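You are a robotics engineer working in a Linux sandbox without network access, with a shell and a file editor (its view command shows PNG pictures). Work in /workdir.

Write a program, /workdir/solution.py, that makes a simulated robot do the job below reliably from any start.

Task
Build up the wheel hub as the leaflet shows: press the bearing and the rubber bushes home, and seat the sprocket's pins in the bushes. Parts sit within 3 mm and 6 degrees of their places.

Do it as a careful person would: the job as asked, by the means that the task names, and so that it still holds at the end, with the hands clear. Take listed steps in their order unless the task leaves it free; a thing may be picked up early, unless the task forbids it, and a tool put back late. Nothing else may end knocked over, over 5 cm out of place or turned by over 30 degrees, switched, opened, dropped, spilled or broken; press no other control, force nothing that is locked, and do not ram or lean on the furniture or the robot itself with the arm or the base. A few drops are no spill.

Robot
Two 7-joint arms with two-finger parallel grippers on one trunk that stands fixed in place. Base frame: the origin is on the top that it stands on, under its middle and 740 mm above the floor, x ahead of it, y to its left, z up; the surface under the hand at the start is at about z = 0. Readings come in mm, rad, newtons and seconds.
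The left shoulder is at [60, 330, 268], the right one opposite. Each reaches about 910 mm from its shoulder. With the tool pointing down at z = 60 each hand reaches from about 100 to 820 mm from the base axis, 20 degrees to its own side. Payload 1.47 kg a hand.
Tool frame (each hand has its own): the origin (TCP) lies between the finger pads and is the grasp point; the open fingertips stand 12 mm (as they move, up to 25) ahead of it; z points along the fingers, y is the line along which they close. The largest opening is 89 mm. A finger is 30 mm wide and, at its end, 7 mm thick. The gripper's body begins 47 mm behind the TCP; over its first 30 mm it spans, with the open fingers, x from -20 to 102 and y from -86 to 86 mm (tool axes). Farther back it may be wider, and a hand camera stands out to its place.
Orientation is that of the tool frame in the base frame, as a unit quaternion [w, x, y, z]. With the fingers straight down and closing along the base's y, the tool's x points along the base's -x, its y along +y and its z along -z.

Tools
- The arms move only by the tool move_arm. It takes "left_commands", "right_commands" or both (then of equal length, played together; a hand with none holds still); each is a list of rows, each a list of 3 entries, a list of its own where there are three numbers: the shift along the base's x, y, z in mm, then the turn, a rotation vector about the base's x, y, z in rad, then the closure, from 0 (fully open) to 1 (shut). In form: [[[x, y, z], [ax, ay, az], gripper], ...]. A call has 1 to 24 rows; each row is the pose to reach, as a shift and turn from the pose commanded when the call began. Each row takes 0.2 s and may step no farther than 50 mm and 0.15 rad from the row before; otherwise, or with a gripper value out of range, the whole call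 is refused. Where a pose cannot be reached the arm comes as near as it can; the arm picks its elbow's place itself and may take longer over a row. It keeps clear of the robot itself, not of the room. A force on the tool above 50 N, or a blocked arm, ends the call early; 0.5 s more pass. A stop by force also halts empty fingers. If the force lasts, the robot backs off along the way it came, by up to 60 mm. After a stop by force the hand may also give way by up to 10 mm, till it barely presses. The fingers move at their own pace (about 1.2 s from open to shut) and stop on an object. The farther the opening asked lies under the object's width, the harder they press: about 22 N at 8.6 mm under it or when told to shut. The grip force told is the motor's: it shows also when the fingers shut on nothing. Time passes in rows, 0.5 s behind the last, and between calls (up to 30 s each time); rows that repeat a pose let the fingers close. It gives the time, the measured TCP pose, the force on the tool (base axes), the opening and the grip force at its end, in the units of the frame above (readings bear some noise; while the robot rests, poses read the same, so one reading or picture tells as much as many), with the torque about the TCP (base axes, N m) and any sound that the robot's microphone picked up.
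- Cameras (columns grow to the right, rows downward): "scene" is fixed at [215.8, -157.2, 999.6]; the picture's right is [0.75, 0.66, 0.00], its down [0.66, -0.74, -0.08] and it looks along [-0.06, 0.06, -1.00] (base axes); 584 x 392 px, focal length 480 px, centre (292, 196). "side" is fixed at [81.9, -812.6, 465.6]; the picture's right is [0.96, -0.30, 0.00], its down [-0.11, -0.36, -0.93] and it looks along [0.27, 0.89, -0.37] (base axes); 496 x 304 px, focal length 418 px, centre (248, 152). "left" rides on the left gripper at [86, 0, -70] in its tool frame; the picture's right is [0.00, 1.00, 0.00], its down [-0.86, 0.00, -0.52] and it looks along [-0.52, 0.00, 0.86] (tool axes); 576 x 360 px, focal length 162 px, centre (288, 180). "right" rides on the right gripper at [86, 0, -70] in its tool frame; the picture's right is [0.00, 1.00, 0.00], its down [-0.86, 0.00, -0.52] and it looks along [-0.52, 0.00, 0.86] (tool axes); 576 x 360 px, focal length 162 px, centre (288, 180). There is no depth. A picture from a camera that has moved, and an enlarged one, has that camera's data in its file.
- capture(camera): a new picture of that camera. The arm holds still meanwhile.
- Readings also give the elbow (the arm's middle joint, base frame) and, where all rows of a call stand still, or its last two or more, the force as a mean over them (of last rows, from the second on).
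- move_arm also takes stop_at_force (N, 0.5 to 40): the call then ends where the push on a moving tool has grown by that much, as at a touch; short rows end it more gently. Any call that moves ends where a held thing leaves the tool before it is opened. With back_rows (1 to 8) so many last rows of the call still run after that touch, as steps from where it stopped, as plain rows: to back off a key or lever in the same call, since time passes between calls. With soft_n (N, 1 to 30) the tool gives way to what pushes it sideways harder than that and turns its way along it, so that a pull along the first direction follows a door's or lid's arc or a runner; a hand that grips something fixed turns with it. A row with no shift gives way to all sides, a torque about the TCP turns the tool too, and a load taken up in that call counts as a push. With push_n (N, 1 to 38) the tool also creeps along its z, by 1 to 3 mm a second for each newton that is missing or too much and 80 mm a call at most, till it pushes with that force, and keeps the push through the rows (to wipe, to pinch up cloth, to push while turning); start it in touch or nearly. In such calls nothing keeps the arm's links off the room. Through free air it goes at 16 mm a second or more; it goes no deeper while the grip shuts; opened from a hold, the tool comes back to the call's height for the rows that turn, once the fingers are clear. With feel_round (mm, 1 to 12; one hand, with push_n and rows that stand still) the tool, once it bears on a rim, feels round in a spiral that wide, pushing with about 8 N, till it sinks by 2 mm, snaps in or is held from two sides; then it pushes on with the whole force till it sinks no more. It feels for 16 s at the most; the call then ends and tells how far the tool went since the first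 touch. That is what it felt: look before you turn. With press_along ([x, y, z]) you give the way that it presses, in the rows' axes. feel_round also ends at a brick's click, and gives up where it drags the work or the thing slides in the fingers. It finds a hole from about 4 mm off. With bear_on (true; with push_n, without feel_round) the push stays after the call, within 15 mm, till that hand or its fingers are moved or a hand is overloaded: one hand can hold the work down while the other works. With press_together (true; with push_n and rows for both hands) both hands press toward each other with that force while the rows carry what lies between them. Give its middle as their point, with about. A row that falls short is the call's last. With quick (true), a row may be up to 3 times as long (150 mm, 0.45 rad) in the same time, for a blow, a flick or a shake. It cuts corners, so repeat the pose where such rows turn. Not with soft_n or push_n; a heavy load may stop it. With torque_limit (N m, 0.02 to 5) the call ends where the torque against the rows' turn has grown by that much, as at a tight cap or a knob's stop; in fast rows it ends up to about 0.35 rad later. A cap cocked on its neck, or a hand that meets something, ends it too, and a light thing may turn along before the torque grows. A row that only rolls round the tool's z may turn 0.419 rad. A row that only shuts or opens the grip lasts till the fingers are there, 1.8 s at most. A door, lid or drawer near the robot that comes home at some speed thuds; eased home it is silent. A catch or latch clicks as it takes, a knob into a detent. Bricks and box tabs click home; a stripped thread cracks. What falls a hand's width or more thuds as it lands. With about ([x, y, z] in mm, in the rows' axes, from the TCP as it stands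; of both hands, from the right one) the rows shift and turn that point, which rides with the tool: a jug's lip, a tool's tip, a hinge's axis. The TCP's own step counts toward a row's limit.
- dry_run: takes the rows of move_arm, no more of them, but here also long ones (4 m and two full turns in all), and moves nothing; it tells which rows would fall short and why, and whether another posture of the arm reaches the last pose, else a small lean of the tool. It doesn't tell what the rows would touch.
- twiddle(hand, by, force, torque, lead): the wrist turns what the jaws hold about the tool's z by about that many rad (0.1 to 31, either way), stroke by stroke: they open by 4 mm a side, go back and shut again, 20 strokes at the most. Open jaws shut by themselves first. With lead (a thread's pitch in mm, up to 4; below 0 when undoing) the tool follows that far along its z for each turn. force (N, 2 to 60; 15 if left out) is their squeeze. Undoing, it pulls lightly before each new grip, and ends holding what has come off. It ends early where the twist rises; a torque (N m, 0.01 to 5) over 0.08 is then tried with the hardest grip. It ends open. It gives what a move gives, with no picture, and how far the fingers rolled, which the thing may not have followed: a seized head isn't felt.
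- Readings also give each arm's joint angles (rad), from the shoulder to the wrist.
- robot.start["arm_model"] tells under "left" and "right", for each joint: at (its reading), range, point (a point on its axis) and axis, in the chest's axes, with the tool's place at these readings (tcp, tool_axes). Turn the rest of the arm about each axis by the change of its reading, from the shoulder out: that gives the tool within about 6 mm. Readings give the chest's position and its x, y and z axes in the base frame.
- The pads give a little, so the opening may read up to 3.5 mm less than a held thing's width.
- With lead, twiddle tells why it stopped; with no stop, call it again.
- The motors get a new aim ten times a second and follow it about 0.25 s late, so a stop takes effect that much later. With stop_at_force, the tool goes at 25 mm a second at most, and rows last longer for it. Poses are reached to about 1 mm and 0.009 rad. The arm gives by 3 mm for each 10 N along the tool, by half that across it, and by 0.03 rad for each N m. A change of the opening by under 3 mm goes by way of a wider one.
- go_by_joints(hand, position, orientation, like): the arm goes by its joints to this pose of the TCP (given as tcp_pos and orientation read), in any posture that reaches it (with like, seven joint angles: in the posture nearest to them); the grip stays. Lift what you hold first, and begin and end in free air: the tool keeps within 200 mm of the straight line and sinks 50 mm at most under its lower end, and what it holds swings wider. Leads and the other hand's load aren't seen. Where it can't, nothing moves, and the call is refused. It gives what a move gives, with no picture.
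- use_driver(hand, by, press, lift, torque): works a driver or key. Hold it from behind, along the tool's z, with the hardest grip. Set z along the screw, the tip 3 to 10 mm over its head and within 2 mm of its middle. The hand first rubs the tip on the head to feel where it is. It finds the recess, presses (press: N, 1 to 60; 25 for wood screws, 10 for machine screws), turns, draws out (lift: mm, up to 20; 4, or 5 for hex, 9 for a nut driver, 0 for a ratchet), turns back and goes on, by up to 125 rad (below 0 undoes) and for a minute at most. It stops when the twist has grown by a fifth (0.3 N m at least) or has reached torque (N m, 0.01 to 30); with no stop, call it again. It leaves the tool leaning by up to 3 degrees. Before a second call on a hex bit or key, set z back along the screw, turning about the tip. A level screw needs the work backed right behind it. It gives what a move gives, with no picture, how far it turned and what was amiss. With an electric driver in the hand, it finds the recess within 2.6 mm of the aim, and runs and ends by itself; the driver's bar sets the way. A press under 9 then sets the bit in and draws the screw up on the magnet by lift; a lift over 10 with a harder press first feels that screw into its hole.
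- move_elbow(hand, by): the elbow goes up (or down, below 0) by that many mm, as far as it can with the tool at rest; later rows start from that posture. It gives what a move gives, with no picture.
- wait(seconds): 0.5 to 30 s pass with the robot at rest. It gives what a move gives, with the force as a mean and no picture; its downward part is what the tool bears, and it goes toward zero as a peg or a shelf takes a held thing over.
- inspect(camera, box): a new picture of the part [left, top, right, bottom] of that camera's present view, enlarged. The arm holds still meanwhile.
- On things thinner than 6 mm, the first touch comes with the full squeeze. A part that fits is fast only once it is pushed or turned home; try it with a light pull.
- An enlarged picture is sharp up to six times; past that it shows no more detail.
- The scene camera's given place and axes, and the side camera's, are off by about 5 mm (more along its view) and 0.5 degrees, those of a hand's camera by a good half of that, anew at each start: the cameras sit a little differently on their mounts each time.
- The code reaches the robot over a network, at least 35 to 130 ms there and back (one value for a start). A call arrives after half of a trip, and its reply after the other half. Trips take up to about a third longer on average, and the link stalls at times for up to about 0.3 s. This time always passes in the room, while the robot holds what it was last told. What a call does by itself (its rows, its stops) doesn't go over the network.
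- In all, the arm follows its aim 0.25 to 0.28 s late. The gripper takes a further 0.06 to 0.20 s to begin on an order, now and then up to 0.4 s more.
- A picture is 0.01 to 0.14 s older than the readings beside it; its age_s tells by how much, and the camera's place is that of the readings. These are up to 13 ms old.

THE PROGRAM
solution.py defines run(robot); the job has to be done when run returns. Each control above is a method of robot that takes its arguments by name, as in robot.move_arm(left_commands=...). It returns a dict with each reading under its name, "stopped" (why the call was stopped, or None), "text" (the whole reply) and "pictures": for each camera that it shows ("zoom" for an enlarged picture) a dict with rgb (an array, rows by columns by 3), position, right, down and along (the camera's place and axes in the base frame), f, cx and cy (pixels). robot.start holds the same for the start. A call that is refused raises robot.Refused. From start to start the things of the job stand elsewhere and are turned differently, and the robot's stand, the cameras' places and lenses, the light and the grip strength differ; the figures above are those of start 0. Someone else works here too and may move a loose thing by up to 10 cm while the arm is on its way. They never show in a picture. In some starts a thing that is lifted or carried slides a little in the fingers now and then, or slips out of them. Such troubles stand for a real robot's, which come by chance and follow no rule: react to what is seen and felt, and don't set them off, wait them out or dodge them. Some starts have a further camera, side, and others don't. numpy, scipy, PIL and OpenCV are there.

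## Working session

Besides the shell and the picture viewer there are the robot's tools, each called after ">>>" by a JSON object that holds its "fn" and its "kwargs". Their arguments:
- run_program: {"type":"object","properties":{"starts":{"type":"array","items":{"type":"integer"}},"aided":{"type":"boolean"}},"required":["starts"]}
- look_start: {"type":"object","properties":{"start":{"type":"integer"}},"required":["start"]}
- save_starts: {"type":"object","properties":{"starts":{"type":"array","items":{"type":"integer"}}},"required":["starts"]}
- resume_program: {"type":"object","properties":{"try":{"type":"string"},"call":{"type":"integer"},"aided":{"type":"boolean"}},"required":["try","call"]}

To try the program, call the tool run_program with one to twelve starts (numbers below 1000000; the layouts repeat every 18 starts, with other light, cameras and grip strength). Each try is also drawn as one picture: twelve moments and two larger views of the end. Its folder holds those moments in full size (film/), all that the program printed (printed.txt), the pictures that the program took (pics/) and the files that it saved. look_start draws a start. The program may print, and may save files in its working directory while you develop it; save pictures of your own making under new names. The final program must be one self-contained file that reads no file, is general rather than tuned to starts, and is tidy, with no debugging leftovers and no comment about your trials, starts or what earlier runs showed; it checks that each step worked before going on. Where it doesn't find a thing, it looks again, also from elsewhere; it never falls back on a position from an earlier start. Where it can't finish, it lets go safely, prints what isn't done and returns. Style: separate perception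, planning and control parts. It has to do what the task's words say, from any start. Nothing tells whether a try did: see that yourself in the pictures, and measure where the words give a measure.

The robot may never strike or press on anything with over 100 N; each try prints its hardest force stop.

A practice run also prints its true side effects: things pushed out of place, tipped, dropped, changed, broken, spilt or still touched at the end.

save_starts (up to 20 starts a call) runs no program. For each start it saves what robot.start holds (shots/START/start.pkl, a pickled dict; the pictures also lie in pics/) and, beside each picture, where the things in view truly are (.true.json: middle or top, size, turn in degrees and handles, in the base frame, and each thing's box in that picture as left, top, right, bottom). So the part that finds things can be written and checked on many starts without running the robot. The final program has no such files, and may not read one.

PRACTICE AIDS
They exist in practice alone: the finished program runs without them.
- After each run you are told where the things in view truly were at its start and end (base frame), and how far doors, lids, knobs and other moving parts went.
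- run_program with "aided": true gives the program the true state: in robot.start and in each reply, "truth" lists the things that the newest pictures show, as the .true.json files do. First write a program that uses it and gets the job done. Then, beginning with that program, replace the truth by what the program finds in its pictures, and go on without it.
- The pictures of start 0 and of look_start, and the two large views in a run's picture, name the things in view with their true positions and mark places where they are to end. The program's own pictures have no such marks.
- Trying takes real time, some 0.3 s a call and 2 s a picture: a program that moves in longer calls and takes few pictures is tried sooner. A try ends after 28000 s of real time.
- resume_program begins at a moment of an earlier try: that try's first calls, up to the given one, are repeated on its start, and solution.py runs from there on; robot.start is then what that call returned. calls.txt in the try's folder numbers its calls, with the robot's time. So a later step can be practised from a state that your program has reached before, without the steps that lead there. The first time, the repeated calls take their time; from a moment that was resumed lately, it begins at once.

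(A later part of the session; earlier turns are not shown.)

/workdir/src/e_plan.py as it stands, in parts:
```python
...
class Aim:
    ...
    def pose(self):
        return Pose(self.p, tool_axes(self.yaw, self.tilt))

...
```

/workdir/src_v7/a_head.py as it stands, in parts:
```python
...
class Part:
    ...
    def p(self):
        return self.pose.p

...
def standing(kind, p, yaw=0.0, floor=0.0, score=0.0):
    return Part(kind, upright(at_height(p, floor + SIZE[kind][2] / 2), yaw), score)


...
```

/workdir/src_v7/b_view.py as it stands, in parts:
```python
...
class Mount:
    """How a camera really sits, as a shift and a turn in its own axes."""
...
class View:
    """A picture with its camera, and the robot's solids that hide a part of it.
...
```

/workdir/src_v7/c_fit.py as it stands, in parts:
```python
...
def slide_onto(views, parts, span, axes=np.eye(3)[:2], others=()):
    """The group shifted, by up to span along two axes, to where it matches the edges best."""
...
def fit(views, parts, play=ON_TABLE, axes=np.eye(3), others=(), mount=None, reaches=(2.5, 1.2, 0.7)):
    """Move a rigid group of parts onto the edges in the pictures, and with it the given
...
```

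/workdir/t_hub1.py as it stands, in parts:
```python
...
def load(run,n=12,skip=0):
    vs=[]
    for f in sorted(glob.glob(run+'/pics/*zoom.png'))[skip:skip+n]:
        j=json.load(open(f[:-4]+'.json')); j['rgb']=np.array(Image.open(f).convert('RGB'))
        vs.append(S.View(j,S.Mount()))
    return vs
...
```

View /workdir/tmp/a.png

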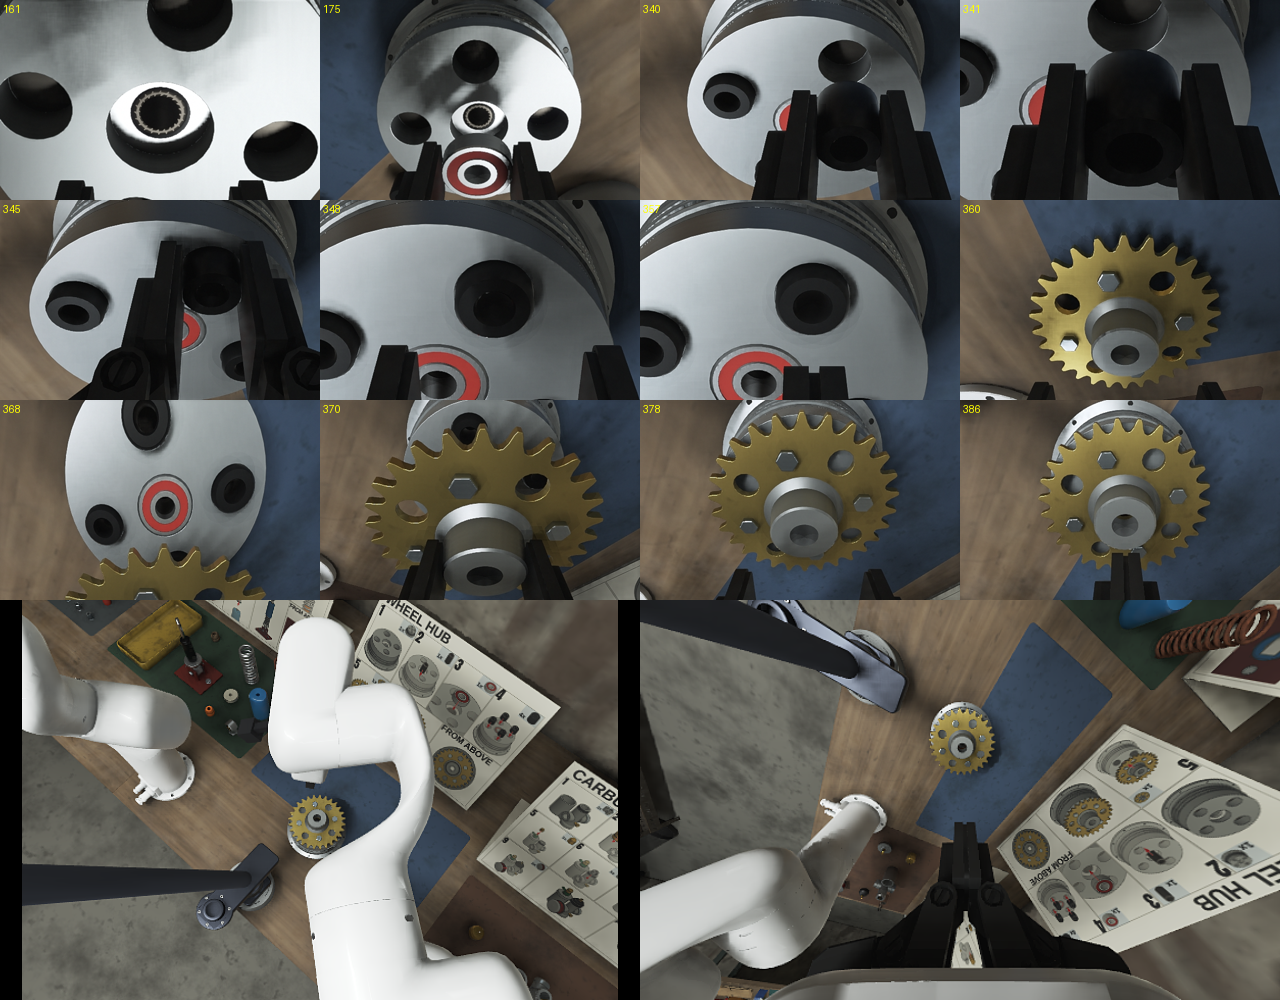

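```bash
cd /workdir; cp solution.py final_solution.py; tail -2 runs/028_start212/calls.txt; cat > solution.py <<'EOF'
def run(robot):
    for camera in ("scene", "right"):
        reply = robot.capture(camera=camera)
        print(camera, [(t.get("name"), t.get("middle")) for t in reply.get("truth", []) if any(k in str(t.get("name")) for k in ("hub", "sprocket", "bush", "bearing", "tube"))])
EOF
```

```text
348 566.8 s inspect
349 568.5 s move_arm
```

>>> {"fn": "resume_program", "kwargs": {"try": "028_start212", "call": 349, "aided": true}}

```text
start 212: the program ran to its end; ended at 569 s after 2 calls; force stops 0; side effects: none; picture: runs/029_start212/film.png
truly, at the start (base frame, mm): wheel hub middle [188.0, -21.0, 28.0], turned -87.0 degrees; spacer tube middle [86.0, 41.0, 17.0], turned -101.0 degrees; sprocket middle [228.0, -228.0, 21.0], turned 44.0 degrees; wheel bearing middle [354.0, -40.0, 5.0], turned -156.0 degrees; rubber bush middle [193.0, 178.0, 11.0], turned 75.0 degrees; rubber bush middle [165.0, 94.0, 11.0], turned -124.0 degrees; rubber bush middle [355.0, -165.0, 11.0], turned -21.0 degrees; rubber bush middle [301.0, 36.0, 11.0], turned 121.0 degrees; wheel hub leaflet middle [553.0, -44.0, 133.0], turned -92.0 degrees; rusty spring middle [415.0, 285.0, 59.0], turned -90.0 degrees; blue shroud middle [330.0, 285.0, 39.0], turned -90.0 degrees; brass float middle [235.0, -415.0, 18.0], turned -90.0 degrees; new spring middle [385.0, 370.0, 59.0], turned -90.0 degrees; carburettor leaflet middle [464.0, -540.0, 133.0], turned -90.0 degrees; top eye middle [245.0, 300.0, 21.0], turned -90.0 degrees; float chamber lid middle [150.0, -415.0, 17.0], turned -90.0 degrees
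truly, at the end (base frame, mm): 
scene []
right []
```

```bash
cd /workdir; cp final_solution.py solution.py; cmp solution.py runs/028_start212/solution.py && echo restored
```

```text
restored
```

```bash
cd /workdir; cat > t_212.py <<'EOF'
from PIL import Image
import glob,json,numpy as np
import solution as S
fs=sorted(glob.glob('runs/028_start212/pics/*zoom.png'))
def view(f,m):
    j=json.load(open(f[:-4]+'.json')); j['rgb']=np.array(Image.open(f).convert('RGB')); return S.View(j,m)
hub=S.standing('hub',[188,-21,0],np.radians(-87+45))
def spr(vs,p,floor):
    g=max((S.fit(vs,S.slide_onto(vs,[S.standing('sprocket',p,y,floor=floor)],8),(5,5,8,.1,.1,.1),reaches=(4,2.5,1.2,.7)) for y in np.radians(np.arange(0,90,3))),key=lambda q:q.score)
    return f"{g.p.round(1)} lean {np.degrees(g.pose.lean):.1f} yaw {np.degrees(g.pose.yaw)%90:.1f} s {g.score:.2f}"
get=lambda n,m:view([f for f in fs if f'/{n}_' in f][0],m)
for name,group in (('none',None),('first',fs[12:15]),('second',fs[15:18])):
    m=S.Mount()
    if group:
        vs=[view(f,m) for f in group]; h=S.fit(vs,[hub],mount=m,reaches=(7,7,5,3,2,1.2,.7))
        print(name,'hub',h.p.round(1),round(np.degrees(h.pose.yaw)%90,1),round(h.score,2),m.offset[:3].round(1))
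    print(name,'on table',spr([get(360,m)],[228,-228,0],0))
    print(name,'at end  ',spr([get(386,m)],hub.p,47))
EOF
python3 t_212.py
```

```text
none on table [ 232.1 -223.9   26.8] lean 0.1 yaw 89.2 s 0.87
none at end   [188.9 -16.6  74.7] lean 0.1 yaw 47.5 s 0.80
first hub [188.9 -20.9  28. ] 47.8 0.96 [ 0.5 -1.1 -0.7]
first on table [ 232.7 -222.5   26.4] lean 0.2 yaw 89.2 s 0.87
first at end   [188.3 -15.2  74.6] lean 0.2 yaw 47.5 s 0.80
second hub [187.7 -21.   28. ] 47.6 0.96 [-2.9  0.2  7.1]
second on table [ 228.1 -227.6   21.5] lean 0.2 yaw 89.2 s 0.88
second at end   [188.2 -21.   68.5] lean 0.2 yaw 47.5 s 0.80
```

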